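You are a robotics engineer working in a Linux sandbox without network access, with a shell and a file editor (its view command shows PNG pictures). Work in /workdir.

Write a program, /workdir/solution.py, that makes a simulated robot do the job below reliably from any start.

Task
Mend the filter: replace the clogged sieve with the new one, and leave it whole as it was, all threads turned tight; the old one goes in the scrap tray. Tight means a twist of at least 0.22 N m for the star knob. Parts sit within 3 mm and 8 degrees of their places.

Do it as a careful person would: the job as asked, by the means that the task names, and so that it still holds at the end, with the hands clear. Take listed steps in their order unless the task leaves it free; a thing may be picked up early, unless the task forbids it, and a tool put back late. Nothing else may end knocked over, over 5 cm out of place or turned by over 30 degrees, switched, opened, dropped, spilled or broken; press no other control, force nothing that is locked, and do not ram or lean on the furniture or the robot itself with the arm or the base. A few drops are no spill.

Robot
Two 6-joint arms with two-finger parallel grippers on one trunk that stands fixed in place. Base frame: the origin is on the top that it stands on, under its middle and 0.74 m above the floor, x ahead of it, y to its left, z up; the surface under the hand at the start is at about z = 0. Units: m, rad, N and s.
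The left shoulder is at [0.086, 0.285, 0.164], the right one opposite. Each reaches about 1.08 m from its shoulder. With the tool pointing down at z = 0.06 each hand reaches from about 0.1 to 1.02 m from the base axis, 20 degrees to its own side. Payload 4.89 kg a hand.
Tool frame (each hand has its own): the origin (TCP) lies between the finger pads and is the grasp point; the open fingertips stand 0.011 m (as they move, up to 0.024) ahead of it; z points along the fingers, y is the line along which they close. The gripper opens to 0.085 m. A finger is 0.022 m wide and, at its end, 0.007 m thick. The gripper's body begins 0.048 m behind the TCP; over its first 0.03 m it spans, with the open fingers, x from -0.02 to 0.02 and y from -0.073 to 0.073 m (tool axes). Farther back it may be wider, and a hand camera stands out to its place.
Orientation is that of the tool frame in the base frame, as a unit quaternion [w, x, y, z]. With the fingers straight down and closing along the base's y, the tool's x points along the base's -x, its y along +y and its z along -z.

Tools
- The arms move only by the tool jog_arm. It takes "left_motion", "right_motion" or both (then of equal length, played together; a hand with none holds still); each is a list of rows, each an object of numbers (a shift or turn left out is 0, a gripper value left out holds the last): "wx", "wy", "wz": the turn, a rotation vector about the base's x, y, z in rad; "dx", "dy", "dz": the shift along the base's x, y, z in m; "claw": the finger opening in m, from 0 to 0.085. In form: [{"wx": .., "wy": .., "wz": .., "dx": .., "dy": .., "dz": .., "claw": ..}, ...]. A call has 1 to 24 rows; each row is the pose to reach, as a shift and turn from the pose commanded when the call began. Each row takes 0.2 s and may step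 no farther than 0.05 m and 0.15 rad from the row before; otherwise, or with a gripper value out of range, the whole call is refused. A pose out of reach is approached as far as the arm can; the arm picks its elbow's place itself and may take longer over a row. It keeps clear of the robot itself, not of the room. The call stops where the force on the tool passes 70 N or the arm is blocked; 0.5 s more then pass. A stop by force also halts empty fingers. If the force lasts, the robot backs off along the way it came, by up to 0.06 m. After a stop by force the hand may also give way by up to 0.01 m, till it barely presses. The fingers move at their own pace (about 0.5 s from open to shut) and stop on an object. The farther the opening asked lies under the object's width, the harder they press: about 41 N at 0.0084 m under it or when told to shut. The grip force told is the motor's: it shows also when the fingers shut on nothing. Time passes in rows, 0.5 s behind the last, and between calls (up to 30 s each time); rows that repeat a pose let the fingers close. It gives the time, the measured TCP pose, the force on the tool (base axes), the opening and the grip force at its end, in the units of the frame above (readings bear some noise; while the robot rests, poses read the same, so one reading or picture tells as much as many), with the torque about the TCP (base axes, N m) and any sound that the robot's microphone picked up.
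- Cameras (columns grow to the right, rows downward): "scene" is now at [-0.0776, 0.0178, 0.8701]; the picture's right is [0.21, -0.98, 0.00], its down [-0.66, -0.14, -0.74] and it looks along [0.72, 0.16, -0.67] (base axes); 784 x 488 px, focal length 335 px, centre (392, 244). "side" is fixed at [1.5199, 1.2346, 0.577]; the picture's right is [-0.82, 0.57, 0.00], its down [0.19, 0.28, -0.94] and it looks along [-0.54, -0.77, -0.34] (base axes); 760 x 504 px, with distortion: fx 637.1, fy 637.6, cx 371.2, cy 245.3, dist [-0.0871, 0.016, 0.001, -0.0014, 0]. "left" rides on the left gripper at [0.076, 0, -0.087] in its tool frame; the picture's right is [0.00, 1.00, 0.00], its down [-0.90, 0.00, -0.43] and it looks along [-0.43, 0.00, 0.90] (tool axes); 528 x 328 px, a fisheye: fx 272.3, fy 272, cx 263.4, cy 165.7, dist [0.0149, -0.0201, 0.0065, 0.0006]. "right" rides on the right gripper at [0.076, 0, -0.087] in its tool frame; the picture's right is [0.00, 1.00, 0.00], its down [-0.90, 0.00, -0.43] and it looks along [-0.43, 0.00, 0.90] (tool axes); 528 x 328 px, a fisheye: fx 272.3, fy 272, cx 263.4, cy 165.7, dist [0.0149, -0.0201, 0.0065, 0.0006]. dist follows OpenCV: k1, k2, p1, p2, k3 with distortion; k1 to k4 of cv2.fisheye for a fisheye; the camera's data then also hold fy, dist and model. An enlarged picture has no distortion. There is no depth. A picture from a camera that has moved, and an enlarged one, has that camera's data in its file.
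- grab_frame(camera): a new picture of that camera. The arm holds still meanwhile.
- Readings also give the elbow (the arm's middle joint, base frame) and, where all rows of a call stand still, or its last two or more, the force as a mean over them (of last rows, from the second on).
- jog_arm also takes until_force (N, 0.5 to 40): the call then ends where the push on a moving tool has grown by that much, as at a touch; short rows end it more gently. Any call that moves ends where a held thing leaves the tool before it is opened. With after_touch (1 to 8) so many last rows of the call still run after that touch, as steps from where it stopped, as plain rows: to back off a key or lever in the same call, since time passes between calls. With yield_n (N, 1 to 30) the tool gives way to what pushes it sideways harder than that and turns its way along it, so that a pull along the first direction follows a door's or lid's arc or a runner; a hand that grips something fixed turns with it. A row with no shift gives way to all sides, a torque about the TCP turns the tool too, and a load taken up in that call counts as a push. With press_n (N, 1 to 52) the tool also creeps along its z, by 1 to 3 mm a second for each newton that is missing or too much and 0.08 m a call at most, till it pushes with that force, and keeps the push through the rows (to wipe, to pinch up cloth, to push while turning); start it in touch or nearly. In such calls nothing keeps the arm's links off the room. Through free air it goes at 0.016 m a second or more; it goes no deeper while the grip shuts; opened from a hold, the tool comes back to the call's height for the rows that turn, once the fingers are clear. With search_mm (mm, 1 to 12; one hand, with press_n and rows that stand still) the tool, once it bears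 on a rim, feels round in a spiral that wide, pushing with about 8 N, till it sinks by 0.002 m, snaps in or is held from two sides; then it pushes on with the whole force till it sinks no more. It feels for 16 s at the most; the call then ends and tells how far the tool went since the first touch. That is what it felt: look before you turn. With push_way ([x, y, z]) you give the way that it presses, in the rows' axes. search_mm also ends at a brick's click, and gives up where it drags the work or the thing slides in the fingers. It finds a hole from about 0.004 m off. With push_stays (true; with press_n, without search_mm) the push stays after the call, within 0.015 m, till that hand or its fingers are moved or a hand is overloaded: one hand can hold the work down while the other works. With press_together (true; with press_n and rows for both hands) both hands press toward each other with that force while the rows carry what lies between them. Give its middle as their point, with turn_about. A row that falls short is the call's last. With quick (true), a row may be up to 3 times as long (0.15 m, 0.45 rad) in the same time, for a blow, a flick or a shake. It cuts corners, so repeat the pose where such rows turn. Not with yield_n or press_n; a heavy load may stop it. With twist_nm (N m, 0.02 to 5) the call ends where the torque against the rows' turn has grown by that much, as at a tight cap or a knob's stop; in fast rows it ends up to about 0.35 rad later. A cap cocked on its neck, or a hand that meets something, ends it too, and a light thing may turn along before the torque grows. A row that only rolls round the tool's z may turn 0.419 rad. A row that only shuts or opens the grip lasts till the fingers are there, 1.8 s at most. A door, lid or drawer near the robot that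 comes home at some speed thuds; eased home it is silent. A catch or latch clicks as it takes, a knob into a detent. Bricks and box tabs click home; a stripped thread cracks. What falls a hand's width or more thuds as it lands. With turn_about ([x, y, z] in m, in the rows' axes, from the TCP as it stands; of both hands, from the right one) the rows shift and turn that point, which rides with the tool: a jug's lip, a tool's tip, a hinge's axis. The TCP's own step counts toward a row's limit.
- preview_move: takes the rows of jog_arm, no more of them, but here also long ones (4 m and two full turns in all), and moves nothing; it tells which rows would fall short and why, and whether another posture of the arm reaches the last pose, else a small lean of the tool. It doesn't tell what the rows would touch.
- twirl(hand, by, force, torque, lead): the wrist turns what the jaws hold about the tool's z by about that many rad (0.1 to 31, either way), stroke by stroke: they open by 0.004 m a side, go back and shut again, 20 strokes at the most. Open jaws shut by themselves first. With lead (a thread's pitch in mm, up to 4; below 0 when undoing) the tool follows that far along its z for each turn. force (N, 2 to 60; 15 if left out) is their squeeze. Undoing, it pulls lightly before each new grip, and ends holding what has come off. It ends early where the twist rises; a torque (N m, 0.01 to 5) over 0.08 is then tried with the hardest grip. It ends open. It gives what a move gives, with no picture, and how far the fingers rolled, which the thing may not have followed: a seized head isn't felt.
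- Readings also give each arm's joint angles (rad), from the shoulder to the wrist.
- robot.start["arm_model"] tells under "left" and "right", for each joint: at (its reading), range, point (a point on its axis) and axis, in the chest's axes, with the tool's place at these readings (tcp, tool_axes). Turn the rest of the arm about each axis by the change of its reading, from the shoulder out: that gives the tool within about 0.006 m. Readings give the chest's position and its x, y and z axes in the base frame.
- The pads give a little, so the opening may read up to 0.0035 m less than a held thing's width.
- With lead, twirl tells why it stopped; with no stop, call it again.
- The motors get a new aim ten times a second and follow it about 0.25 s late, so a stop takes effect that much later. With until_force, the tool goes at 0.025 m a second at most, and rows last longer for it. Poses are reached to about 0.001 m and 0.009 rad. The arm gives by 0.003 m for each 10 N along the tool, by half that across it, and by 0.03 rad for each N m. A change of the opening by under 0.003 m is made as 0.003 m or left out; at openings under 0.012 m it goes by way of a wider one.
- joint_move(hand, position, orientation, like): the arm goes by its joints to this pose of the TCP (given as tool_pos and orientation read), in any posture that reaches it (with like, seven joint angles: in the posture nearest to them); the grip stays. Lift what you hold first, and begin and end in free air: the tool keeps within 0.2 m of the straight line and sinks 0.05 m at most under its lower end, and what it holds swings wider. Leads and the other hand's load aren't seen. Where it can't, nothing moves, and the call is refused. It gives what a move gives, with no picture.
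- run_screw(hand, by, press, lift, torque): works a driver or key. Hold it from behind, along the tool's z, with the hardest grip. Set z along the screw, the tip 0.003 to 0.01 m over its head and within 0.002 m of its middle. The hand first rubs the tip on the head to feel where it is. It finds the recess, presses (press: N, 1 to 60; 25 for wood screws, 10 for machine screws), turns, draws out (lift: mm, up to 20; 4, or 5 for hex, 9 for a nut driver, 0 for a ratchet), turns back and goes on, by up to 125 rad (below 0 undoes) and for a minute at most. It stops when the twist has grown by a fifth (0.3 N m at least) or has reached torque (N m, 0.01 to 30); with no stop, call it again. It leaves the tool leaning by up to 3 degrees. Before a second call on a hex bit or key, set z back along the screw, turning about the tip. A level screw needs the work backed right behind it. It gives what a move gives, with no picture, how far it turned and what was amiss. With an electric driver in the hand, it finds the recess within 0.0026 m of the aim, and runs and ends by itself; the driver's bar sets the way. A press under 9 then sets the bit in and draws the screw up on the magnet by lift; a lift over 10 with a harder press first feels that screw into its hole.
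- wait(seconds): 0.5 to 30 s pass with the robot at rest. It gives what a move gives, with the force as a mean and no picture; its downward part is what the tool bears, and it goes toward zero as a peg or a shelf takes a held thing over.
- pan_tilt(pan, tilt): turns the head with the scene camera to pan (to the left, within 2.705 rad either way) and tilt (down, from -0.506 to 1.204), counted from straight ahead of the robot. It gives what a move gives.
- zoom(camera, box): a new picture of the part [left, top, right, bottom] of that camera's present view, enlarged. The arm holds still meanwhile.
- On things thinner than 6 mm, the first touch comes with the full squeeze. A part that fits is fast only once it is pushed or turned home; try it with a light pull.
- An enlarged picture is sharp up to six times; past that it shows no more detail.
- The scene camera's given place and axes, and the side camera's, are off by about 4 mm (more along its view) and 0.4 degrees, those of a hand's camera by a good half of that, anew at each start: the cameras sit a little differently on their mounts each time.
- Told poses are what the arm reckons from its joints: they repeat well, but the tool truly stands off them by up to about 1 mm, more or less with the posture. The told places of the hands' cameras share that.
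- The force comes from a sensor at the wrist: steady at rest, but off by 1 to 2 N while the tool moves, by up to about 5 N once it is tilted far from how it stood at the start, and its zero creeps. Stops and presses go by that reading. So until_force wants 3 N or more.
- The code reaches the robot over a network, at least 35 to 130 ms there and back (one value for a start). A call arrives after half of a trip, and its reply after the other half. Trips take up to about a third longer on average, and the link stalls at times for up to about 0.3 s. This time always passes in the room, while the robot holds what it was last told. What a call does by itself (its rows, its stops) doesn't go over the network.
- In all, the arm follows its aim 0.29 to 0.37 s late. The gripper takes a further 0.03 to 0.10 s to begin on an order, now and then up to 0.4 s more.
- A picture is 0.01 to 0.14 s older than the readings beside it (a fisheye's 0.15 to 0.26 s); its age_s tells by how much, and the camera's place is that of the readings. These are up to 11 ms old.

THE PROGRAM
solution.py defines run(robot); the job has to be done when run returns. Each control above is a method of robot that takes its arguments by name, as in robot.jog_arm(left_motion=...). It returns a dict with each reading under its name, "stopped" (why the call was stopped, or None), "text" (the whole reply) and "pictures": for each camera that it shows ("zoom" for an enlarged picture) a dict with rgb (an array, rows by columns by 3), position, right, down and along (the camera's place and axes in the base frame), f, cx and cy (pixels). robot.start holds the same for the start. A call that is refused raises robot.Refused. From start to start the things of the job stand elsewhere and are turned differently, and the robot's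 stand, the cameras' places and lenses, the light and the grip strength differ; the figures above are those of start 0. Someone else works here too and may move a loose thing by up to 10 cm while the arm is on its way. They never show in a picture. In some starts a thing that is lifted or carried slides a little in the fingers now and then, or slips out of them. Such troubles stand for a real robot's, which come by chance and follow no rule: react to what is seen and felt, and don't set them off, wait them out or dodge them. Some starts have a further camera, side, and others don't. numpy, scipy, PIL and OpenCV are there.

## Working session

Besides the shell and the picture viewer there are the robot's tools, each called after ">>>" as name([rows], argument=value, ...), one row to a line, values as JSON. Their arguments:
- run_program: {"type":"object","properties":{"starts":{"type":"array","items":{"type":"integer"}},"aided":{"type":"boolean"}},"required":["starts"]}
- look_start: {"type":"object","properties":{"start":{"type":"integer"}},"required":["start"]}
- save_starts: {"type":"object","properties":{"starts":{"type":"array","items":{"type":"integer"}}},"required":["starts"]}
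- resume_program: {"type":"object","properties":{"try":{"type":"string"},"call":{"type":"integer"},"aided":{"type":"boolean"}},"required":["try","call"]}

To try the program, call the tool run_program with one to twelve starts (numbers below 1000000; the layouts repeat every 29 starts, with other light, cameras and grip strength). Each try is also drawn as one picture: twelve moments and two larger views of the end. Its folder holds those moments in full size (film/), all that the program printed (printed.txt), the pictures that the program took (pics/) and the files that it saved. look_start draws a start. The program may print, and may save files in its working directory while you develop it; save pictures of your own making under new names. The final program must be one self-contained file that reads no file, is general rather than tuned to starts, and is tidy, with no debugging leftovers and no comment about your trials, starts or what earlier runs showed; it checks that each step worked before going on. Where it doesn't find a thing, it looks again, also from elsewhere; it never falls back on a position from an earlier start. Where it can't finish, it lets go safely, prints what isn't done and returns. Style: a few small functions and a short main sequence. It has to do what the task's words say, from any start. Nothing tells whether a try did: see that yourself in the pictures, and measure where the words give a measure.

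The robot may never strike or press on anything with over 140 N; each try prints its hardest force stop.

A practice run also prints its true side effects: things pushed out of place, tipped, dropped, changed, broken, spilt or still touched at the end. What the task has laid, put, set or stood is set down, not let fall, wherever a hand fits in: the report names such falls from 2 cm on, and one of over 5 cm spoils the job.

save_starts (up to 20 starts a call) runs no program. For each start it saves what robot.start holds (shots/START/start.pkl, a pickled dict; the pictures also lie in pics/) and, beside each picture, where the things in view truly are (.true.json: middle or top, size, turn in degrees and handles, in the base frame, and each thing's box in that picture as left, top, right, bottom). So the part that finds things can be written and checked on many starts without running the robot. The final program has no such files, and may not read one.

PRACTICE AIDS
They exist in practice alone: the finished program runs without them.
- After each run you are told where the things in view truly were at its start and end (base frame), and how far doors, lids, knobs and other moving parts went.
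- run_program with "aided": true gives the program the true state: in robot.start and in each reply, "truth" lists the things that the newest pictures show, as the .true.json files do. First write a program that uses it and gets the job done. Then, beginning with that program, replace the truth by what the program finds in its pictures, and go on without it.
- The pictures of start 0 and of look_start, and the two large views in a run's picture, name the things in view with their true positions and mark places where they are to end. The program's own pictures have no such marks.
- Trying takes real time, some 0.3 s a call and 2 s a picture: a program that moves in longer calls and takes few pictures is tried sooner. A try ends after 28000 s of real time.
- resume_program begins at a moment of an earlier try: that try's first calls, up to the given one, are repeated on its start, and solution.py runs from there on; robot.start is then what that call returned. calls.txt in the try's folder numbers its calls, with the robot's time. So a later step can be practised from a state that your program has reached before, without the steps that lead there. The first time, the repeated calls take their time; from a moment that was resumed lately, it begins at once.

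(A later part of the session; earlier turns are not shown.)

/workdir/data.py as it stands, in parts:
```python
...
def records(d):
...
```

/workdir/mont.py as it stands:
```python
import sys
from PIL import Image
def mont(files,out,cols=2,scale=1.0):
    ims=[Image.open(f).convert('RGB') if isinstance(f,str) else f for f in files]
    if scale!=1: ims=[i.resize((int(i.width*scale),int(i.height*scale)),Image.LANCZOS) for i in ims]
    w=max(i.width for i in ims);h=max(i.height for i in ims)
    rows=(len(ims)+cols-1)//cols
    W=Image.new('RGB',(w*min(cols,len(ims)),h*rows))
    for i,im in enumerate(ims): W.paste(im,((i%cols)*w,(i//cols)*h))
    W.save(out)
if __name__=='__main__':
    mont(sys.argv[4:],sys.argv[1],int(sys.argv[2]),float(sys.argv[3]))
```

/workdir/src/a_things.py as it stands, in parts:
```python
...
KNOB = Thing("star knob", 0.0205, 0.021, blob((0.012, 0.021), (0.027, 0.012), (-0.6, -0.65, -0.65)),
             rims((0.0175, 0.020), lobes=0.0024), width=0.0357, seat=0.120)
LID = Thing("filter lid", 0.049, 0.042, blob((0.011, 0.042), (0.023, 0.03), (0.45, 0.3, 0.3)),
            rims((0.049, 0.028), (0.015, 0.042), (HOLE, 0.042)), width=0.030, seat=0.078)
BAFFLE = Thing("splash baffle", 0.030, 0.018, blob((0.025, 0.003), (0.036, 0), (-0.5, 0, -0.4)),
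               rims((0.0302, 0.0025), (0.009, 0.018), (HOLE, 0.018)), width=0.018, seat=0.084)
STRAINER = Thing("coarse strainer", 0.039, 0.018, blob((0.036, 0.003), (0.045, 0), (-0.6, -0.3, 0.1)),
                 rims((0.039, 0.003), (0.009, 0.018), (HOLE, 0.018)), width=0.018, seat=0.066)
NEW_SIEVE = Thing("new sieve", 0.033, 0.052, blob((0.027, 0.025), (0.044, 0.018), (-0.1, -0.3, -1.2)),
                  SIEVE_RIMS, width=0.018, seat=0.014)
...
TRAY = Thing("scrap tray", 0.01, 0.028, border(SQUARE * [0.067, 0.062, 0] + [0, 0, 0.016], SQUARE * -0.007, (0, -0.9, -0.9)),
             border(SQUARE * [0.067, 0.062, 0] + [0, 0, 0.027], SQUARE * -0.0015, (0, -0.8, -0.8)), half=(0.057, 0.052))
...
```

```bash
cd /workdir && cat data.py mock.py t8.py t9.py; ls runs; ls runs/011_start0 | head -30; cat runs/011_start0/log.txt | cut -c1-220 | sed -n 1,120p
```

```text
import glob,pickle,sys,time
exec(''.join(open(f'/workdir/src/{n}.py').read() for n in('a_things','b_vision','c_hand','d_bench')))
import geo
from PIL import Image
from mont import mont
np.set_printoptions(precision=2,suppress=True,linewidth=200)
THINGS={t.name:t for t in(KNOB,LID,BAFFLE,STRAINER,NEW_SIEVE,OLD_SIEVE,BOWL,TRAY)}
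def records(d):
    R=pickle.load(open(d+'/recs.pkl','rb'));V={r['n']:r for r in R if r['kind']=='view'}
    out=[]
    for v,f in zip(V.values(),[f for f in sorted(glob.glob(d+'/pics/*.json')) if '/000_' not in f]): v['file']=f
    for r in R:
        if r['kind']!='view':
            v=V[r['n']];t=v['truth'][r['thing']];th=THINGS[r['thing']]
            c=t.get('centre') if th is not TRAY else [*t.get('top',t.get('centre'))[:2],th.height/2]
            z=0 if th is BOWL else c[2]-th.height/2
            out.append(dict(v,**r,dir=d,T=np.array([c[0],c[1],z,np.radians(t['yaw'])*(th in(KNOB,TRAY)),0]),th=th))
    return out
def getview(r,mount=np.zeros(3)):
    f=r['file']
    return View(geo.load(f[:-5]),r['pose'][:3]+r['frame']@(mount+[-.076,0,.087]))
def draw(v,items,scale=1):
    im=v.picture['rgb'].copy();c=dict(v.picture,position=v.origin)
    for sh,p,col in items:
        for u,w in geo.proj(c,placed((sh.inner+sh.outer)/2,p[None])[0]): cv2.circle(im,(int(round(u)),int(round(w))),0,col,-1)
    return Image.fromarray(im)
def solve(obs):
    A=[];b=[]
    for v,fr,p,z in obs:
        sl=(p[:2]-v.origin[:2])/(v.origin[2]-z)
        A.append(np.c_[np.eye(2),-np.c_[np.eye(2),sl]@fr]);b.append(p[:2])
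    A=np.vstack(A);b=np.concatenate(b);x=np.linalg.lstsq(A,b,rcond=None)[0]
    return x,(A@x-b)
"""kinematic dry run of the planner on the true layouts"""
import sys,time,pickle
import numpy as np
src=''.join(open(f'src/{n}.py').read() for n in('a_things','b_vision','c_hand','d_bench','e_job'))
exec(src)
import kin
np.set_printoptions(precision=3,suppress=True,linewidth=200)
class Fake:
    def __init__(s,seed):
        s.start=pickle.load(open(f'shots/{seed}/start.pkl','rb'));s.st={k:v for k,v in s.start.items() if k!='pictures'};s.n=0;s.t=0
        s.th=kin.truth(seed);s.low={'left':(1,),'right':(1,)};s.span=0
        lf=s.th['leaflet'];o,w,u=kin.board(lf['centre'],lf['yaw']);s.leaf=np.array([*o,np.radians(lf['yaw']-90),LEAFLET_LEAN])
    def jog_arm(s,left_motion=None,right_motion=None,**k):
        side='left' if left_motion else 'right';rows=left_motion or right_motion;h=getattr(s.job,side);s.n+=1;s.t+=.2*len(rows)+.6
        p0=np.array(s.st[side+'_tool_pos']);R0=Rotation.from_quat(np.roll(s.st[side+'_orientation'],-1));prev=np.zeros(6)
        for r in rows:
            v=np.array([r.get(k,0) for k in('dx','dy','dz','wx','wy','wz')])
            assert np.linalg.norm(v[:3]-prev[:3])<=.05 and (Rotation.from_rotvec(v[3:])*Rotation.from_rotvec(prev[3:]).inv()).magnitude()<=.15;prev=v
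            s.st=dict(s.st);y0=h.pose[3]
            s.st[side+'_tool_pos']=p0+v[:3];s.st[side+'_orientation']=np.roll((Rotation.from_rotvec(v[3:])*R0).as_quat(),1)
            s.st[side+'_joint angles']=[0]*6+[h.sign*y0];h.state=s.st
            if 'claw' in r: s.st[side+'_finger_gap']=r['claw']
            c,rad,sl=h.body(h.pose[None]);d=(distance(c,LEAFLET,s.leaf)-rad).min()+.012
            s.low[side]=min(s.low[side],(round(d,3),s.job.what));s.span=max(s.span,.815-sl[0]/2)
        return s.st
    def twirl(s,by,**k): return dict(s.st,stopped='come off' if by<0 else 'torque')
Hand.holds=lambda s,p:True
Hand.view=lambda s,zoom=True:None
class Dry(Job):
    what=''
    def true(s,thing):
        t=s.robot.th[thing.name];return np.array([*t.get('top',t.get('centre'))[:2],0,np.radians(t['yaw']),0])
    def see_leaflet(s): return s.robot.leaf
    def spot(s,thing,z): return s.true(thing)
    def measure(s,view,thing,guess): return guess
    def set_down(s,hand,pose,foot):
        s.what=hand.load.name[:6];s.log.append(f'{hand.side[0]}:{hand.load.name.split()[0][:3]} {foot[0]:.2f},{foot[1]:.2f}'+(f' L{pose[4]:.2f}' if pose[4] else ''));Job.set_down(s,hand,pose,foot)
for seed in map(int,sys.argv[1:]) if sys.argv[1:] else range(29):
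    f=Fake(seed);j=Dry(f);f.job=j;j.log=[];t0=time.time()
    try: j.work()
    except Setback as e: print('FAIL',e)
    print(seed,f.low['left'],f.low['right'][0],'span %.3f'%f.span,f.n,round(f.t),'cpu',round(time.time()-t0),' '.join(j.log),flush=True)
from data import *
import collections
def measure(v,th,g,dz=0):
    turn={KNOB:.53,TRAY:1.6}.get(th,0)
    p,s=match([v],th.rough,g,[.04,.04,0,turn*(th is TRAY),0],[.003,.003,1,.15,1])
    q,t=match([v],th.fine,p,[.006,.006,dz,turn if th is KNOB else .06*(th is TRAY),0],[.0008,.0008,.002,.1 if th is KNOB else .03,1])
    return q,s,t,p
S=collections.defaultdict(list);M={}
for d in sorted(glob.glob('runs/011_*')):
    R=records(d);ms=[r for r in R if r['kind']=='measure'];m=np.zeros(3);ms_=[]
    for rs,z in(([r for r in ms if r['th'] is KNOB][:4],.12),([r for r in ms if r['th'] is BOWL and r['pose'][2]>.255][:4],0)):
        if len(rs)<4: continue
        rs=rs[0:4:2];P=np.array([measure(getview(r,m),r['th'],r['T'],.008)[0][:3] for r in rs]);mid=P.mean(0);mid[2]=z
        m=m+np.mean([(mid-p)@r['frame'] for p,r in zip(P,rs)],0);ms_.append(m*1000)
    M[d]=m;print(d[-7:],*ms_)
    for r in R:
        v=getview(r,m*(r['side']=='left'));th=r['th']
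        if r['kind']=='measure':
            q,s,t,p=measure(v,th,r['T']+[.011,-.007,0,0,0]);e=(q-r['T']);e[3]=(e[3]+np.pi/6)%(np.pi/3)-np.pi/6
            inn=np.nanmedian(v.colours(placed(th.rough.inner,r['T'][None]))-v.colours(placed(th.rough.outer,r['T'][None])),axis=(0,1))
            S[th.name,r['side'],r['T'][2]>.05].append([*e[:2]*1000,e[3]*57,np.linalg.norm((p-r['T'])[:2])*1000,s,t,*inn])
        else:
            g=np.array([*(r['pose'][:3]-[0,0,th.height+.014]),r['pose'][3]+np.pi/2,0])
            q,t=match([v],th.fine,g,[.004,.004,.01,0,0],[.0008,.0008,.001,1,1])
            e=(q-r['T'])[:3]@r['frame']*1000;S['held',th.name].append([*e,t])
for k,v in S.items(): v=np.array(v);print(k,len(v),'\n  mean',v.mean(0),'\n  min ',v.min(0),'\n  max ',v.max(0))
pickle.dump(M,open('mounts.pkl','wb'))
from data import *
import collections,kin
M=pickle.load(open('mounts.pkl','rb'));S=collections.defaultdict(list)
ORDER=[OLD_SIEVE,NEW_SIEVE,STRAINER,BAFFLE,LID,KNOB]
for d in sorted(glob.glob('runs/011_*')):
    R=records(d);m=M[d]
    for r in R:
        if r['side']!='left':continue
        v=getview(r,m);th=r['th']
        if r['kind']=='held':
            g=np.array([*(r['pose'][:3]-[0,0,th.height+.016]),r['pose'][3],0]);q,t=match([v],th.fine,g,.005,.009)
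            b=[x for x in R if x['n']==r['n'] and x['kind']=='measure'][0];p=match([v],b['th'].fine,b['T'],.003)[0]
            e=(q-r['T']-(p-b['T']))[:3]@r['frame']*1000;S['held rel',th.name].append([*e,t])
            S['held wrong',th.name].append([match([v],th.fine,g+[.014,0,0,0,0],.005,.009)[1]])
        elif th in(BOWL,LID) and r['pose'][2]<.255 and r['pose'][2]>.2:
            ax=np.array(r['truth']['suction filter']['centre'][:2])
            on=[p for p in ORDER if p.name in r['truth'] and np.linalg.norm(r['truth'][p.name]['centre'][:2]-ax)<.004 and p.name!=r['load']]
            if KNOB in on or (not on and r['load'] is None):continue
            for p in ORDER[1:]:
                top=on and (on[-1] is p or (p is NEW_SIEVE and on[-1] is OLD_SIEVE))
                if top or p.name==r['load']:
                    q,t=match([v],p.fine,np.array([*ax,p.seat+.004,0,0]),.002,.01,.53*(p is KNOB))
                    S['seat',(on[-1] if top else p).name,bool(top)].append([(q[2]-p.seat)*1000,t,match([v],p.rough,q,0)[1]])
        elif th is TRAY:
            for a in(.063,.065,.067,.069):
                sh=border(SQUARE*[a,a-.005,0]+[0,0,.027],SQUARE*-.002,(0,-.9,-.9));q,t=match([v],sh,r['T'],.01,0,.1);S['tray',a].append([*(q-r['T'])[:2]*1000,t])
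    V=pickle.load(open(d+'/recs.pkl','rb'));V=[x for x in V if x['kind']=='view'][:3]
    for x,f in zip(V,[f for f in sorted(glob.glob(d+'/pics/*.json')) if '/000_' not in f]):x['file']=f
    tr=V[2]['truth'];V=[getview(x) for x in V]
    P=grid(np.arange(.5,1.1,.005),np.arange(-.25,.7,.005),[0],[0],[0])
    for n,sh,z in(('star knob',KNOB.rough,.12),('new sieve',NEW_SIEVE.rough,0),('scrap tray',blob((.048,.015),(.098,.01),(0,-1,-1)),0)):
        T=tr[n].get('top',tr[n].get('centre'))[:2];L=likeness(V,sh,P+up(z));e=np.linalg.norm(P[:,:2]-T,axis=1)
        S['over',n].append([e[L.argmax()]*1000,L.max(),L[e>.05].max()])
    for p in (KNOB,LID,BAFFLE,STRAINER,OLD_SIEVE): S['absent',p.name].append([likeness(V,p.rough,P).max()])
    t=tr['leaflet'];T=np.array([*kin.board(t['centre'],t['yaw'])[0],np.radians(t['yaw']-90),LEAFLET_LEAN]);t0=time.time()
    q,t=match(V,LEAFLET.rough,np.array([.67,.22,0,0,LEAFLET_LEAN]),.22,0,.5);S['leaf'].append([*(q-T)[[0,1,3]]*1000,t,time.time()-t0])
for k,v in S.items(): v=np.array(v);print(k,len(v),'min',v.min(0),'max',v.max(0))
003_start2
004_start2
005_start2
006_start2
007_start2
008_start0
008_start1
008_start10
008_start15
008_start20
008_start22
008_start25
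008_start27
008_start3
008_start4
008_start5
008_start7
009_start2
010_start0
010_start25
010_start4
011_start0
011_start1
011_start10
011_start15
011_start2
011_start20
011_start27
011_start33
011_start46
011_start55
011_start57
011_start7
calls.txt
film
film.png
log.txt
pics
printed.txt
recs.pkl
solution.py
0 0 >> survey
1 2 jog r 1 [ 0.5586 -0.0551  0.351 ] [ 0.    -0.002  0.   ] [-0.1, 0.0, -0.3] 0.0 0.0  
2 3 jog r 4 [ 0.5578 -0.055   0.4793] [ 0.    -0.002  0.   ] [0.2, -0.4, -0.4] -0.01 0.0  
3 4 jog l 1 [0.6014 0.3892 0.3215] [0. 0. 0.] [0.0, 0.0, -0.2] 0.0 0.0  
4 6 jog l 4 [0.6015 0.3888 0.4803] [ 0.    -0.002  0.   ] [-0.4, -0.8, -1.2] -0.03 0.0  
5 9 jog r 11 [ 0.45   -0.4501  0.4506] [-0.    -0.002  0.004] [0.7, -0.4, -0.1] -0.01 0.0  
6 11 jog l 4 [0.6501 0.5205 0.4796] [ 0.     0.    -0.004] [-0.3, 0.0, -0.3] -0.03 0.0  
7 12 jog l 1 [0.65   0.5201 0.4797] [0. 0. 0.] [-0.6, -0.3, -0.5] -0.03 0.0  
9 14 jog l 7 [0.6494 0.2502 0.4797] [0.    0.    0.002] [-0.1, -0.4, -0.2] -0.01 0.0  
10 15 jog l 1 [0.6494 0.2503 0.4797] [0. 0. 0.] [-0.1, -0.3, -0.1] -0.01 0.0  
12 18 jog l 7 [ 0.5508 -0.0002  0.4799] [0. 0. 0.] [-0.8, 0.3, -0.1] -0.02 0.0  
13 18 jog l 1 [ 0.5506 -0.0002  0.4805] [0. 0. 0.] [-0.5, 0.0, -0.3] -0.02 0.0  
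14 18 >> calibrate
15 23 jog l 15 [0.8597 0.2703 0.2596] [1.571 0.006 0.006] [0.0, -0.6, -0.5] -0.01 0.0  
16 24 jog l 1 [0.8595 0.2701 0.2598] [1.568 0.003 0.003] [-0.5, -0.3, -0.6] -0.01 0.0  
17 24 true star knob [0.86, 0.21, 0.131] 90.0 0 off [0. 0.]
18 26 jog l 2 [0.8603 0.2097 0.26  ] [ 1.568 -0.    -0.006] [-0.6, -0.3, -0.6] -0.01 0.0  
19 26 jog l 1 [0.8603 0.2101 0.2599] [ 1.568  0.003 -0.006] [-0.5, -0.3, -0.3] -0.01 0.0  
20 26 true star knob [0.86, 0.21, 0.131] 90.0 0 off [0. 0.]
21 32 jog l 24 [0.8601 0.1594 0.2601] [-1.022 -0.004  0.005] [-0.6, -0.3, -0.1] -0.03 0.0  
22 34 jog l 5 [0.8603 0.1507 0.2604] [-1.576 -0.001 -0.001] [-0.6, -0.2, 0.5] -0.02 0.0  
23 35 jog l 1 [0.8604 0.1508 0.2601] [-1.574 -0.001 -0.004] [-0.3, -0.2, 0.0] -0.02 0.0  
24 35 true star knob [0.86, 0.21, 0.131] 90.0 0 off [0. 0.]
25 36 jog l 2 [0.8599 0.2107 0.2596] [-1.565 -0.     0.006] [-0.4, -0.4, 0.0] -0.03 0.0  
26 37 jog l 1 [0.86   0.21   0.2597] [-1.568  0.003  0.006] [-0.1, -0.3, -0.4] -0.02 0.0  
27 37 true star knob [0.86, 0.21, 0.131] 90.0 0 off [0. 0.]
27 37 >> within_reach new sieve
27 37 >> unscrew
27 37 >> find_filter
28 39 jog l 2 [0.8492 0.1506 0.2398] [-1.751 -0.001 -0.006] [-0.2, -0.4, -0.3] -0.02 0.0  
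29 40 jog l 1 [0.8493 0.1511 0.2401] [-1.749 -0.002 -0.004] [-0.4, -0.3, 0.0] -0.02 0.0  
30 40 true filter lid [0.86, 0.21, 0.099] 90.0 0 off [0. 0.]
30 40 true star knob [0.86, 0.21, 0.131] 90.0 0 off [0. 0.]
30 40 >> grasp star knob
31 41 jog l 1 [0.8492 0.151  0.24  ] [-1.749 -0.002 -0.004] [-0.4, -0.5, 0.3] -0.02 0.0564  
32 46 jog l 21 [0.8602 0.2104 0.1928] [ 0.526  0.004 -0.001] [-0.1, -0.5, -0.2] -0.03 0.0564  
33 48 jog l 8 [0.8607 0.2091 0.1533] [ 0.526  0.004 -0.001] [0.3, -0.4, -0.2] 0.0 0.0564  
34 51 jog l 1 [0.86   0.21   0.1533] [0.526 0.    0.   ] [-0.7, 1.2, 1.2] 0.04 0.0356  
35 117 twi l 0 [0.8597 0.2097 0.1569] [ 0.526 -0.003  0.005] [0.2, 0.0, -0.3] -0.02 0.054  {'fingers rolled': -12.566, 'strokes': 6}
36 118 jog l 2 [0.8596 0.2101 0.1967] [ 0.526 -0.003  0.005] [0.2, -0.6, -0.7] -0.03 0.054  
36 118 >> find_filter
37 120 jog l 5 [0.8897 0.2618 0.2401] [ 1.049 -0.001 -0.005] [-0.4, -0.9, -0.7] -0.04 0.0544  
38 121 jog l 1 [0.8897 0.2618 0.2401] [ 1.047 -0.001 -0.005] [-0.2, -1.0, -0.7] -0.04 0.054  
39 121 true filter lid [0.86, 0.21, 0.099] 90.0 0 off [0. 0.]
39 121 true star knob [0.86, 0.21, 0.133] 90.0 0 off [0. 0.]
39 121 >> grasp star knob
40 123 jog l 1 [0.8897 0.2617 0.24  ] [ 1.047 -0.001 -0.005] [-0.2, -1.1, -0.6] -0.04 0.0572  
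41 125 jog l 5 [0.8598 0.2102 0.1957] [0.52  0.001 0.002] [-0.6, -0.1, -0.6] -0.03 0.0572  
42 127 jog l 9 [0.8607 0.2097 0.1555] [ 0.528 -0.004 -0.001] [0.3, -0.8, -0.4] -0.01 0.0572  
43 129 jog l 1 [0.8603 0.2104 0.1555] [ 0.528 -0.002  0.001] [-1.8, 2.2, 0.1] -0.03 0.036  
44 197 twi l 0 [0.8595 0.2102 0.1584] [ 0.522 -0.012 -0.003] [0.1, -0.9, -0.7] -0.04 0.054  {'fingers rolled': -12.566, 'strokes': 6}
45 198 jog l 2 [0.8592 0.2103 0.1983] [ 0.522 -0.011 -0.005] [-0.2, -0.3, -1.6] -0.05 0.054  
45 198 >> find_filter
46 200 jog l 5 [0.8896 0.2619 0.2401] [1.049 0.002 0.008] [0.1, -0.7, -0.7] -0.03 0.054  
47 201 jog l 1 [0.8895 0.2617 0.24  ] [1.047 0.002 0.008] [0.1, -0.6, -0.4] -0.03 0.054  
48 201 true filter lid [0.859, 0.21, 0.099] 90.0 0 off [-0.001  0.   ]
48 201 true star knob [0.859, 0.21, 0.136] 90.0 0 off [0. 0.]
48 201 >> grasp star knob
49 203 jog l 1 [0.8895 0.2617 0.24  ] [1.047 0.002 0.008] [-0.1, -0.6, -0.6] -0.04 0.0572  
50 204 jog l 5 [0.8597 0.2097 0.1977] [ 0.522 -0.001 -0.004] [0.0, -0.3, -0.2] -0.04 0.0572  
51 205 jog l 1 [0.8596 0.2099 0.1979] [ 0.524 -0.003 -0.003] [0.1, -0.6, -0.3] -0.04 0.0572  
52 206 jog l 1 [0.8585 0.2107 0.1989] [0.524 0.001 0.004] [0.2, -0.4, -0.7] -0.04 0.0572  
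53 207 jog l 1 [0.8586 0.2099 0.1976] [0.524 0.001 0.004] [0.1, -0.1, -0.6] -0.02 0.0572  
54 210 jog l 8 [0.8594 0.2102 0.158 ] [ 0.524  0.005 -0.005] [-0.2, -0.5, 0.2] -0.03 0.0572  
55 211 jog l 1 [0.8594 0.2103 0.1584] [ 0.524  0.005 -0.005] [-0.5, -0.3, 0.6] -0.03 0.036  
56 277 twi l 0 [0.8586 0.2099 0.1663] [ 0.518 -0.003 -0.005] [0.0, -0.5, -0.8] -0.04 0.036 it has come off its thread and is still held {'fingers rolled': -12.566, 'strokes': 6}
57 279 jog l 3 [0.8583 0.2101 0.187 ] [ 0.518 -0.003 -0.005] [-0.4, -1.1, -1.2] -0.05 0.036  
57 279 >> park
57 279 >> set_down
58 281 jog l 3 [0.781  0.2091 0.2104] [ 0.555 -0.001  0.004] [0.3, -0.8, -0.7] -0.03 0.036  
59 283 jog l 2 [0.7552 0.187  0.2067] [ 0.719 -0.001  0.004] [-0.2, -0.1, -0.4] -0.03 0.036  
60 284 jog l 4 [0.7507 0.1144 0.0827] [ 1.05   0.001 -0.002] [0.4, -1.0, -0.8] -0.04 0.036  
61 287 jog l 9 [0.7514 0.1138 0.0392] [ 1.049  0.004 -0.002] [-0.2, -0.2, -0.5] -0.02 0.036  
62 288 jog l 9 [0.7515 0.1136 0.0365] [ 1.049 -0.001  0.002] [0.3, -0.9, 0.3] -0.02 0.036 stopped in row 5 (left hand): the force on the tool changed by as much as was asked; the commanded pose now lies on the row's line
63 290 jog l 1 [0.7515 0.1136 0.0365] [ 1.049 -0.001  0.002] [0.2, -0.7, -0.3] -0.03 0.056  
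64 291 jog l 2 [0.7513 0.1138 0.0814] [ 1.049 -0.001  0.002] [0.1, -0.2, -0.8] -0.04 0.0564  
64 291 >> take_off filter lid
64 291 >> find_filter
65 293 jog l 4 [0.7782 0.1611 0.1547] [ 0.614 -0.001 -0.003] [-0.7, -0.6, -0.8] -0.04 0.0564  
66 294 jog l 1 [0.8101 0.173  0.1749] [0.726 0.006 0.002] [0.1, -0.5, -0.3] -0.03 0.056  
67 295 jog l 4 [0.8888 0.2626 0.2404] [ 1.052 -0.001 -0.005] [0.1, 0.0, 0.0] -0.04 0.0564  
68 296 jog l 1 [0.8888 0.2622 0.2404] [ 1.05  -0.004 -0.005] [0.2, -0.4, -0.1] -0.04 0.0564  
69 296 true filter lid [0.859, 0.21, 0.099] 90.0 0 off [0. 0.]
69 296 >> grasp filter lid
70 298 jog l 1 [0.8888 0.2623 0.2403] [ 1.05  -0.002 -0.004] [0.2, -0.5, -0.2] -0.04 0.0504  
71 299 jog l 3 [0.8588 0.2095 0.185 ] [ 1.05  -0.002 -0.001] [0.5, -0.5, -0.3] -0.01 0.0504  
72 300 jog l 1 [0.8589 0.2098 0.1852] [ 1.05  -0.002 -0.001] [0.5, -0.3, -0.5] -0.01 0.0504  
73 303 jog l 11 [0.8598 0.2106 0.132 ] [1.05  0.004 0.005] [-0.6, -0.2, -0.6] -0.03 0.05  
74 305 jog l 1 [0.8598 0.2106 0.1323] [1.05  0.004 0.005] [-0.3, -0.2, -0.9] -0.02 0.03  
75 308 jog l 8 [0.8581 0.2101 0.2075] [ 1.052 -0.002 -0.001] [0.3, -0.8, -1.6] -0.03 0.03  
75 308 >> park
75 308 >> set_down
76 310 jog l 3 [0.8667 0.2455 0.216 ] [ 0.81  -0.001 -0.003] [0.0, -0.7, -1.0] -0.02 0.03  
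77 312 jog l 6 [0.8224 0.3199 0.2068] [ 0.204 -0.005  0.008] [-0.1, -0.5, -1.6] -0.03 0.03  
78 314 jog l 8 [0.7744 0.354  0.1043] [ 1.044  0.    -0.004] [-0.1, -0.8, -1.1] -0.01 0.03  
79 317 jog l 9 [0.775  0.3539 0.0596] [ 1.043  0.    -0.004] [0.2, -0.8, -0.9] -0.02 0.03  
80 319 jog l 8 [0.7756 0.3541 0.0544] [1.049 0.001 0.005] [0.0, -0.3, 0.3] 0.0 0.03 stopped in row 7 (left hand): the force on the tool changed by as much as was asked; the commanded pose now lies on the row's line, as f
81 320 jog l 1 [0.7756 0.3541 0.0544] [1.049 0.001 0.005] [0.0, -0.6, -0.3] 0.0 0.05  
82 321 jog l 2 [0.7751 0.3538 0.0992] [1.049 0.001 0.005] [0.1, -0.2, -0.9] -0.04 0.05  
82 321 >> take_off splash baffle
82 321 >> find_filter
83 323 jog l 6 [0.8887 0.2618 0.2397] [ 1.049  0.001 -0.006] [-0.4, -0.5, -0.3] -0.04 0.05  
84 324 jog l 1 [0.8887 0.2621 0.2397] [ 1.049  0.001 -0.006] [-0.5, -0.3, -0.2] -0.04 0.05  
85 324 true suction filter [0.859, 0.21, 0.067] 90.0 0 off [0. 0.]
85 324 >> grasp splash baffle
86 325 jog l 1 [0.8887 0.2621 0.2396] [ 1.049  0.001 -0.006] [-0.7, -0.6, -0.2] -0.05 0.038  
87 327 jog l 3 [0.8592 0.2101 0.1854] [ 1.049 -0.004 -0.   ] [0.0, -0.6, -0.8] -0.03 0.038  
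88 330 jog l 15 [0.8594 0.21   0.1144] [1.049 0.004 0.   ] [-0.3, -0.5, 0.0] -0.02 0.038  
89 332 jog l 1 [0.8592 0.2099 0.1143] [1.049 0.004 0.   ] [-0.7, -0.5, 0.1] -0.02 0.018  
90 334 jog l 7 [0.8592 0.21   0.1844] [1.049 0.004 0.   ] [0.3, -0.5, -0.7] -0.02 0.018  
90 334 >> park
90 334 >> set_down
91 336 jog l 3 [0.8399 0.1007 0.1934] [ 0.777 -0.002 -0.005] [0.0, 0.4, -0.4] -0.03 0.018  
92 338 jog l 2 [0.8366 0.0673 0.1489] [0.711 0.002 0.007] [0.1, -0.6, -0.6] -0.02 0.018  
93 339 jog l 4 [0.8355 0.0662 0.0809] [ 1.049  0.001 -0.002] [-0.5, -0.7, -0.5] -0.01 0.018  
94 342 jog l 9 [0.8348 0.0659 0.0364] [ 1.049  0.001 -0.002] [0.1, -0.5, -0.4] -0.02 0.018  
95 344 jog l 9 [0.8345 0.0659 0.0304] [ 1.049  0.001 -0.002] [0.2, -0.1, -0.1] -0.03 0.018 stopped in row 7 (left hand): the force on the tool changed by as much as was asked; the commanded pose now lies on the row's lin
96 345 jog l 1 [0.8345 0.0659 0.0303] [ 1.049  0.001 -0.002] [0.2, -0.2, -0.3] -0.02 0.038  
97 346 jog l 2 [0.8346 0.0657 0.0757] [ 1.049  0.001 -0.002] [-0.1, -0.7, -0.3] -0.04 0.038  
97 346 >> take_off coarse strainer
```

View /workdir/start0/pics/000_scene.png

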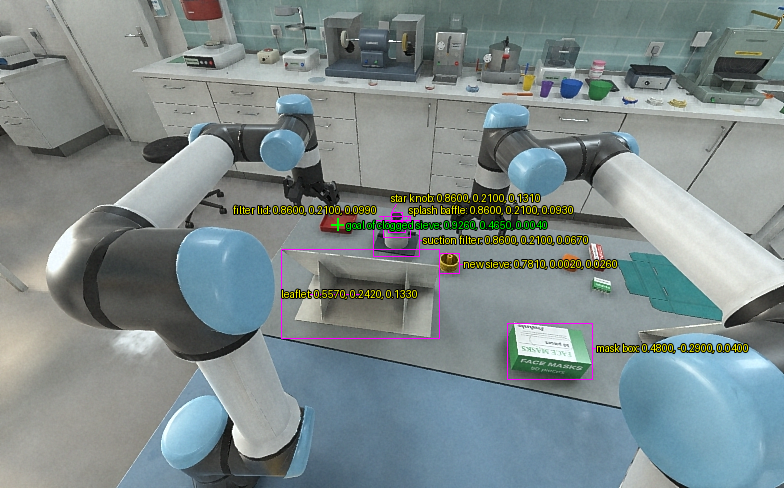

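```bash
cd /workdir && cat runs/011_start0/log.txt | cut -c1-190 | sed -n 135,420p | grep -v "^[0-9]* [0-9]* jog l 1 " | sed 's/stopped in row \([0-9]*\).*/STOP\1/' | sed -n 1,215p
```

```text
108 364 >> set_down
109 367 jog l 3 [0.8409 0.2927 0.1974] [1.091 0.    0.   ] [-0.1, -0.4, -0.7] -0.04 0.018  
110 368 jog l 3 [0.8506 0.3194 0.1963] [0.836 0.    0.   ] [-0.3, -0.7, -0.7] -0.03 0.018  
111 370 jog l 5 [0.7987 0.4622 0.0798] [ 1.044 -0.001  0.002] [0.2, -0.5, -0.2] -0.03 0.018  
112 373 jog l 9 [0.7991 0.4618 0.0364] [ 1.044 -0.001  0.002] [0.2, -0.3, -0.4] -0.04 0.018  
113 375 jog l 9 [0.7988 0.462  0.0294] [ 1.052  0.005 -0.004] [0.5, -0.4, 0.4] -0.03 0.018 STOP8
115 377 jog l 2 [0.7988 0.4616 0.0742] [1.05 0.   0.  ] [0.0, -0.4, -0.7] -0.04 0.038  
115 377 >> calibrate
116 380 jog l 7 [0.8589 0.2703 0.2604] [ 1.574 -0.003 -0.   ] [-0.1, -0.1, -0.4] -0.03 0.038  
118 381 true suction filter [0.859, 0.21, 0.067] 90.0 0 off [0. 0.]
119 382 jog l 2 [0.8587 0.2102 0.2598] [ 1.571  0.001 -0.001] [0.1, -0.2, -0.1] -0.02 0.038  
121 383 true suction filter [0.859, 0.21, 0.067] 90.0 0 off [0. 0.]
122 389 jog l 24 [0.8597 0.1608 0.26  ] [-1.036 -0.002  0.001] [-0.5, 0.0, -0.4] -0.05 0.038  
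123 390 jog l 5 [0.8589 0.1497 0.2596] [-1.565 -0.001  0.001] [0.4, -0.5, -0.7] -0.03 0.038  
125 392 true suction filter [0.859, 0.21, 0.067] 90.0 0 off [0. 0.]
126 393 jog l 2 [0.8586 0.2101 0.2604] [-1.574  0.001 -0.001] [0.3, -0.4, -0.1] -0.04 0.038  
128 394 true suction filter [0.859, 0.21, 0.067] 90.0 0 off [0. 0.]
128 394 >> take_off clogged sieve
128 394 >> find_filter
129 395 jog l 2 [0.8488 0.1505 0.2397] [-1.749 -0.    -0.003] [0.6, -0.5, -0.8] -0.03 0.038  
131 396 true suction filter [0.859, 0.21, 0.067] 90.0 0 off [0. 0.]
131 396 >> grasp clogged sieve
133 399 jog l 3 [0.8585 0.2109 0.1843] [-1.748 -0.004 -0.001] [0.1, -0.8, -0.6] -0.03 0.03  
137 406 jog l 20 [0.8588 0.2102 0.0866] [-1.749 -0.002 -0.001] [0.1, -0.9, -0.5] -0.03 0.03  
139 411 jog l 14 [0.8588 0.2101 0.2261] [-1.749 -0.002 -0.001] [0.2, -0.4, -1.0] -0.05 0.018  
139 411 >> scrap
139 411 >> find scrap tray
140 414 jog l 4 [0.9056 0.3599 0.2164] [-2.112 -0.004  0.002] [-0.2, -0.8, -0.8] -0.03 0.018  
141 415 jog l 2 [0.9117 0.3806 0.1981] [-1.977  0.004  0.005] [0.4, -0.6, -0.4] -0.01 0.018  
142 416 jog l 3 [0.9157 0.4058 0.1674] [-1.749 -0.002 -0.004] [-0.4, -0.7, -0.6] -0.02 0.018  
144 417 true scrap tray [0.926, 0.465, 0.014] 94.0 0 off [0. 0.]
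144 417 >> set_down
145 419 jog l 2 [0.9255 0.465  0.1263] [-1.745  0.     0.003] [0.1, -1.1, -0.1] -0.02 0.018  
146 421 jog l 9 [0.9265 0.4653 0.082 ] [-1.745  0.     0.003] [0.2, -1.1, -0.7] -0.02 0.018  
147 423 jog l 9 [0.926 0.465 0.077] [-1.745 -0.002 -0.004] [0.0, -0.4, 0.2] -0.03 0.018 STOP7
149 426 jog l 2 [0.926  0.4649 0.1212] [-1.742  0.     0.003] [0.1, -0.8, -0.2] -0.03 0.038  
149 426 >> fit new sieve
149 426 >> within_reach new sieve
149 426 >> pick new sieve
149 426 >> find new sieve
150 428 jog l 7 [0.8318 0.2322 0.1946] [-1.678  0.003 -0.   ] [0.1, -0.4, -0.1] -0.03 0.038  
151 430 jog l 3 [0.8325 0.1437 0.1827] [-1.857 -0.002 -0.001] [0.3, -1.0, 0.0] -0.03 0.038  
152 432 jog l 6 [ 0.77   -0.0565  0.1924] [-1.742  0.003 -0.   ] [0.5, -0.4, -0.6] -0.02 0.038  
154 433 true new sieve [0.781, 0.002, 0.026] 71.0 0 off [0. 0.]
154 433 >> grasp new sieve
156 435 jog l 3 [0.781  0.0015 0.1038] [-1.745  0.001 -0.002] [0.3, -0.8, -0.3] -0.02 0.038  
160 441 jog l 9 [0.7804 0.0018 0.0636] [-1.745  0.     0.   ] [-0.4, -0.7, -0.1] -0.04 0.038  
162 444 jog l 3 [0.7809 0.0025 0.1143] [-1.745  0.     0.   ] [-0.1, -0.6, -1.2] -0.04 0.018  
162 444 >> thread_on new sieve
162 444 >> find_filter
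163 446 jog l 6 [0.8488 0.1516 0.2391] [-1.745  0.001 -0.002] [0.1, -0.5, -0.8] -0.04 0.018  
165 446 true suction filter [0.859, 0.21, 0.067] 90.0 0 off [0. 0.]
165 446 held new sieve [0.0001 0.0003 0.0005] 0
166 448 jog l 2 [0.8591 0.2099 0.2151] [-1.745  0.     0.   ] [0.2, -0.8, -0.7] -0.03 0.018  
171 454 jog l 7 [0.8589 0.21   0.1926] [-1.745  0.     0.   ] [0.0, -0.4, -0.4] -0.03 0.018  
172 459 jog l 21 [0.8589 0.2098 0.0919] [-1.745  0.     0.   ] [-0.1, 0.1, -0.3] -0.02 0.018  
173 461 jog l 6 [0.8589 0.2099 0.0856] [-1.745  0.     0.   ] [-0.2, -0.8, 0.2] -0.04 0.018 STOP6
175 464 jog l 3 [0.8578 0.2105 0.1852] [-1.745  0.     0.   ] [-0.1, -0.6, -0.9] -0.04 0.03  
175 464 >> fit coarse strainer
175 464 >> within_reach coarse strainer
175 464 >> pick coarse strainer
175 464 >> find coarse strainer
176 466 jog l 6 [0.7891 0.4031 0.158 ] [-1.745 -0.001  0.002] [-0.1, -0.9, -0.5] -0.03 0.03  
178 467 true coarse strainer [0.799, 0.462, 0.009] 90.0 0 off [-0. -0.]
178 467 >> grasp coarse strainer
180 470 jog l 4 [0.799  0.4623 0.0703] [-2.09  -0.002 -0.004] [0.0, -0.7, -0.3] -0.04 0.038  
181 473 jog l 9 [0.7991 0.4621 0.0294] [-2.096  0.002  0.001] [-0.3, -0.8, -0.3] -0.01 0.038  
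183 475 jog l 3 [0.7987 0.4618 0.08  ] [-2.096  0.002  0.001] [-0.7, -0.8, -1.1] -0.04 0.018  
183 475 >> thread_on coarse strainer
183 475 >> find_filter
184 478 jog l 4 [0.8676 0.3721 0.165 ] [-2.14  -0.004  0.003] [0.2, -0.7, -0.1] -0.04 0.018  
185 479 jog l 3 [0.8669 0.2966 0.2004] [-2.358  0.003 -0.001] [-0.3, -0.5, -0.6] -0.03 0.018  
186 480 jog l 4 [0.829  0.1576 0.2401] [-2.099 -0.003 -0.002] [0.1, -0.6, -0.6] -0.03 0.018  
188 481 true suction filter [0.859, 0.21, 0.067] 90.0 0 off [0. 0.]
188 481 held coarse strainer [ 0.0001 -0.0001  0.0009] 0
189 483 jog l 3 [0.8596 0.2111 0.1808] [-2.102  0.002  0.004] [-0.1, -0.7, -0.9] -0.03 0.018  
194 489 jog l 7 [0.8585 0.2104 0.1581] [-2.102  0.001  0.003] [-0.3, -0.7, -0.2] -0.01 0.018  
195 492 jog l 12 [0.8592 0.2097 0.1005] [-2.102  0.001 -0.006] [0.0, -0.3, -0.7] -0.02 0.018  
196 494 jog l 6 [0.859  0.2099 0.0955] [-2.102 -0.001  0.002] [-0.2, -0.5, -0.4] -0.02 0.018 STOP6
198 497 jog l 3 [0.859  0.2109 0.1849] [-2.102 -0.     0.004] [-0.1, -0.6, -0.6] -0.05 0.038  
198 497 >> fit splash baffle
198 497 >> within_reach splash baffle
198 497 >> pick splash baffle
198 497 >> find splash baffle
199 499 jog l 6 [0.8049 0.0133 0.1582] [-2.093 -0.    -0.007] [0.3, -0.8, -0.8] -0.02 0.038  
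201 500 true splash baffle [0.835, 0.066, 0.009] 90.0 0 off [-0. -0.]
201 500 >> grasp splash baffle
203 507 jog l 24 [0.8302 0.0572 0.0857] [0.509 0.002 0.001] [-0.3, -0.8, -0.4] -0.05 0.038  
204 508 jog l 5 [0.8351 0.066  0.0699] [ 1.043 -0.001 -0.003] [-0.3, -0.2, 0.2] -0.03 0.038  
205 511 jog l 8 [0.8346 0.0656 0.0297] [ 1.043 -0.001 -0.003] [-0.1, -0.6, 0.0] -0.02 0.038  
207 513 jog l 3 [0.835  0.0659 0.0798] [1.049 0.002 0.001] [-0.5, -0.5, -1.0] -0.05 0.018  
207 513 >> thread_on splash baffle
207 513 >> find_filter
208 515 jog l 3 [0.8471 0.1155 0.1855] [ 0.938 -0.005 -0.003] [-0.3, -0.3, -0.4] -0.03 0.018  
210 518 jog l 4 [0.8886 0.2627 0.2397] [ 1.045  0.002 -0.003] [-0.2, -0.4, 0.2] -0.03 0.018  
212 519 true suction filter [0.859, 0.21, 0.067] 90.0 0 off [0. 0.]
212 519 held splash baffle [-0.0002 -0.0003  0.0008] 0
213 521 jog l 3 [0.859  0.2101 0.1819] [ 1.043 -0.002 -0.001] [0.0, -0.7, 0.3] -0.02 0.018  
215 524 jog l 7 [0.8591 0.2102 0.1575] [ 1.043 -0.002 -0.001] [0.4, -1.0, 0.0] -0.02 0.018  
216 526 jog l 8 [0.8594 0.2101 0.1196] [1.043 0.006 0.006] [0.0, -0.7, -0.2] -0.03 0.018  
217 528 jog l 7 [0.8591 0.2104 0.1136] [ 1.044  0.004 -0.007] [0.2, -0.5, 0.7] -0.02 0.018 STOP7
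219 531 jog l 2 [0.8587 0.2102 0.1853] [ 1.044  0.003 -0.001] [-0.2, -1.0, -0.3] -0.05 0.038  
219 531 >> fit filter lid
219 531 >> within_reach filter lid
219 531 >> pick filter lid
219 531 >> find filter lid
220 534 jog l 6 [0.8049 0.4059 0.182 ] [ 1.044 -0.002  0.003] [0.7, -1.1, 0.2] -0.04 0.038  
222 535 true filter lid [0.775, 0.353, 0.021] 90.0 0 off [-0.    -0.001]
222 535 >> grasp filter lid
224 538 jog l 3 [0.7751 0.3526 0.0941] [ 1.052 -0.001  0.006] [-0.2, -0.9, -0.1] -0.02 0.05  
225 541 jog l 9 [0.7751 0.3536 0.054 ] [ 1.043  0.001 -0.009] [-0.3, -0.2, 0.0] -0.02 0.05  
227 544 jog l 3 [0.7748 0.3532 0.1041] [ 1.052 -0.001  0.002] [-0.1, -0.5, -1.3] -0.05 0.03  
227 544 >> thread_on filter lid
227 544 >> find_filter
228 546 jog l 3 [0.8088 0.3444 0.1852] [ 0.999 -0.001  0.002] [0.2, -0.7, -1.2] -0.03 0.03  
229 547 jog l 2 [0.8636 0.3206 0.2111] [ 1.208  0.001 -0.002] [-0.1, -0.2, -1.5] -0.04 0.03  
230 548 jog l 2 [0.8895 0.2614 0.2392] [1.052 0.002 0.004] [-0.4, -1.2, -1.5] -0.04 0.03  
232 549 true suction filter [0.859, 0.21, 0.067] 90.0 0 off [0. 0.]
232 549 held filter lid [ 0.0001  0.0005 -0.0003] 1
233 551 jog l 2 [0.8587 0.2099 0.2067] [ 1.052 -0.002 -0.004] [0.5, -0.8, -0.7] -0.03 0.03  
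238 557 jog l 6 [0.8583 0.2103 0.1834] [1.052 0.    0.   ] [-0.1, -1.1, -0.2] -0.02 0.03  
239 560 jog l 10 [0.8587 0.2102 0.1387] [ 1.052  0.001 -0.002] [-0.1, -0.9, -0.9] -0.02 0.03  
240 562 jog l 7 [0.8594 0.2098 0.1328] [ 1.052 -0.002 -0.001] [-0.1, -1.5, -0.4] -0.03 0.03 STOP7
242 564 jog l 2 [0.8588 0.2096 0.1855] [ 1.052 -0.002 -0.001] [0.5, -0.7, -0.2] -0.05 0.05  
242 564 >> screw_on
242 564 >> within_reach star knob
242 564 >> pick star knob
242 564 >> find star knob
243 565 jog l 2 [0.8004 0.2034 0.2051] [ 0.911 -0.004  0.   ] [0.1, -1.0, 0.0] -0.01 0.05  
244 567 jog l 3 [0.7956 0.1913 0.1863] [ 1.172 -0.006  0.001] [0.2, -1.0, 0.2] -0.01 0.05  
245 568 jog l 2 [0.7807 0.1664 0.1608] [ 1.047  0.007 -0.   ] [-0.4, -0.5, 0.0] -0.02 0.05  
247 569 true star knob [0.752, 0.114, 0.011] 120.0 0 off [ 0.001 -0.   ]
247 569 >> grasp star knob
249 572 jog l 3 [0.7519 0.1141 0.0736] [ 1.049 -0.005  0.001] [0.4, -0.6, -0.5] -0.02 0.056  
253 577 jog l 8 [0.7519 0.1138 0.0333] [ 1.049 -0.005  0.004] [-0.4, -0.8, 0.1] -0.03 0.056  
255 580 jog l 3 [0.7515 0.1141 0.0827] [ 1.049  0.004 -0.002] [0.7, -1.0, -0.4] -0.03 0.036  
255 580 >> thread_on star knob
255 580 >> find_filter
256 582 jog l 3 [0.7564 0.1396 0.1608] [0.893 0.002 0.001] [-0.1, -1.5, -0.7] -0.03 0.036  
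257 584 jog l 3 [0.8263 0.1824 0.2167] [0.605 0.004 0.001] [0.4, -1.1, -0.5] -0.04 0.036  
258 585 jog l 5 [0.8888 0.2621 0.2404] [ 1.047  0.001 -0.002] [0.5, -0.5, -0.3] -0.04 0.036  
260 586 true filter lid [0.859, 0.21, 0.099] 88.0 0 off [0. 0.]
260 586 held star knob [-0.0004  0.0008 -0.0038] 0
261 588 jog l 2 [0.8593 0.2102 0.1894] [ 1.045 -0.005  0.004] [-0.3, -0.5, -0.2] -0.03 0.036  
264 592 jog l 7 [0.8592 0.2099 0.1657] [ 1.045 -0.003  0.005] [0.1, -0.9, 0.0] -0.02 0.036  
266 595 jog l 7 [0.8588 0.2102 0.1641] [1.043 0.002 0.001] [-0.4, -0.6, -0.1] -0.05 0.036 STOP7
267 637 twi l 0 [0.8582 0.2097 0.1628] [-2.087 -0.006  0.01 ] [0.3, -0.8, -0.4] -0.04 0.054  {'fingers rolled': 12.566, 'strokes': 5}
268 639 jog l 2 [0.8583 0.21   0.2027] [-2.087 -0.004 -0.   ] [-0.7, -0.5, 0.0] -0.02 0.054  
268 639 >> find_filter
269 640 jog l 2 [0.8288 0.1577 0.2396] [-2.094  0.001 -0.006] [-0.2, -1.4, -0.7] -0.02 0.054  
271 641 true filter lid [0.859, 0.21, 0.099] 88.0 0 off [0. 0.]
271 641 true star knob [0.858, 0.21, 0.136] 121.0 0 off [-0.001  0.   ]
271 641 >> grasp star knob
273 648 jog l 24 [0.853  0.2014 0.2053] [ 0.522  0.001 -0.002] [-0.2, -0.7, -0.1] -0.02 0.0568  
274 650 jog l 5 [0.8584 0.2101 0.1984] [ 1.063 -0.004  0.002] [0.0, -1.2, 0.2] -0.02 0.0568  
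277 655 jog l 9 [0.8584 0.2102 0.158 ] [ 1.063  0.004 -0.002] [0.2, -1.1, 0.0] -0.01 0.0568  
279 700 twi l 0 [0.8585 0.2094 0.156 ] [-2.078  0.005 -0.009] [-0.2, -0.6, 0.1] -0.02 0.054  {'fingers rolled': 12.566, 'strokes': 5}
280 701 jog l 2 [0.858  0.2098 0.196 ] [-2.078 -0.002 -0.001] [0.0, -1.0, -0.1] -0.04 0.054  
280 701 >> find_filter
281 702 jog l 2 [0.8287 0.1578 0.2399] [-2.094  0.006  0.006] [0.2, -0.5, 0.0] -0.02 0.054  
283 703 true filter lid [0.859, 0.21, 0.099] 88.0 0 off [0. 0.]
283 703 true star knob [0.858, 0.21, 0.133] 121.0 0 off [-0.001  0.   ]
283 703 >> grasp star knob
285 710 jog l 24 [0.8532 0.2008 0.203 ] [0.518 0.002 0.001] [-0.1, -0.9, -0.1] -0.01 0.0572  
286 712 jog l 5 [0.8581 0.2097 0.1955] [1.072 0.002 0.001] [-0.5, -0.8, 0.3] -0.03 0.0572  
287 714 jog l 9 [0.8581 0.2097 0.1554] [ 1.061 -0.004 -0.005] [0.2, -0.5, 0.0] -0.02 0.0572  
289 760 twi l 0 [0.8576 0.2102 0.1536] [-2.085 -0.018  0.003] [-0.2, -0.6, 0.1] -0.04 0.054  {'fingers rolled': 12.566, 'strokes': 5}
290 761 jog l 2 [0.8574 0.2103 0.1936] [-2.085 -0.018  0.003] [-0.4, -0.9, 0.0] -0.03 0.054  
290 761 >> find_filter
291 762 jog l 2 [0.8292 0.158  0.2407] [-2.087  0.01  -0.006] [0.0, -0.6, 0.1] -0.05 0.054  
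293 763 true filter lid [0.858, 0.21, 0.099] 88.0 0 off [-0.001  0.   ]
293 763 true star knob [0.857, 0.21, 0.131] 121.0 0 off [-0.001  0.   ]
293 763 >> grasp star knob
295 770 jog l 24 [0.8522 0.2012 0.2007] [ 0.524 -0.001  0.004] [0.0, -0.9, 0.3] -0.03 0.0572  
296 771 jog l 5 [0.8569 0.2108 0.1931] [ 1.071  0.003 -0.001] [-0.3, -0.7, 0.3] -0.03 0.0572  
298 775 jog l 9 [0.8569 0.2093 0.1535] [ 1.066 -0.007 -0.004] [0.2, -0.7, -0.5] -0.02 0.0572  
300 789 twi l 0 [0.8566 0.2099 0.1536] [ 0.838 -0.003 -0.003] [-0.1, -0.6, 0.3] -0.02 0.0544 the twist at the wrist rose to the torque asked for {'fingers rolled': 0.14, 'strokes': 2}
301 790 jog l 2 [0.8568 0.2102 0.1935] [ 0.838 -0.003 -0.003] [-0.7, -1.0, -0.4] -0.04 0.0544  
301 790 >> find_filter
302 791 jog l 2 [0.887  0.2623 0.2397] [1.045 0.004 0.   ] [-0.3, -0.7, 0.2] -0.04 0.0544  
304 792 true filter lid [0.857, 0.21, 0.099] 88.0 0 off [-0.001  0.   ]
305 795 jog l 10 [0.6503 0.2495 0.4808] [-0.004 -0.002  0.004] [0.1, -0.8, -0.2] -0.03 0.0544  
```

```bash
cd /workdir && cat mont.py && cat > t10.py <<'E'
from data import *
d='runs/011_start0'
fs=[f[:-5]+'.png' for f in sorted(glob.glob(d+'/pics/*.json')) if '/000_' not in f]
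print(len(fs))
ims=[Image.open(f).convert('RGB') for f in fs]
W=Image.new('RGB',(1584,328+264*3))
for i in range(3): W.paste(ims[i],(528*i,0))
R=records(d)
sel=[r for r in R if r['kind']=='held']+[r for r in R if r['kind']=='measure' and r['th'] in (TRAY,KNOB,NEW_SIEVE,LID,BAFFLE,STRAINER)][-13:]
for i,r in enumerate(sel[:18]):
    W.paste(Image.open(r['file'][:-5]+'.png').convert('RGB').resize((264,264)),(264*(i%6),328+264*(i//6)))
print(ims[5].size)
W.save('view/m1.png')
E
python3 t10.py
```

```text
import sys
from PIL import Image
def mont(files,out,cols=2,scale=1.0):
    ims=[Image.open(f).convert('RGB') if isinstance(f,str) else f for f in files]
    if scale!=1: ims=[i.resize((int(i.width*scale),int(i.height*scale)),Image.LANCZOS) for i in ims]
    w=max(i.width for i in ims);h=max(i.height for i in ims)
    rows=(len(ims)+cols-1)//cols
    W=Image.new('RGB',(w*min(cols,len(ims)),h*rows))
    for i,im in enumerate(ims): W.paste(im,((i%cols)*w,(i//cols)*h))
    W.save(out)
if __name__=='__main__':
    mont(sys.argv[4:],sys.argv[1],int(sys.argv[2]),float(sys.argv[3]))
33
(528, 528)
```

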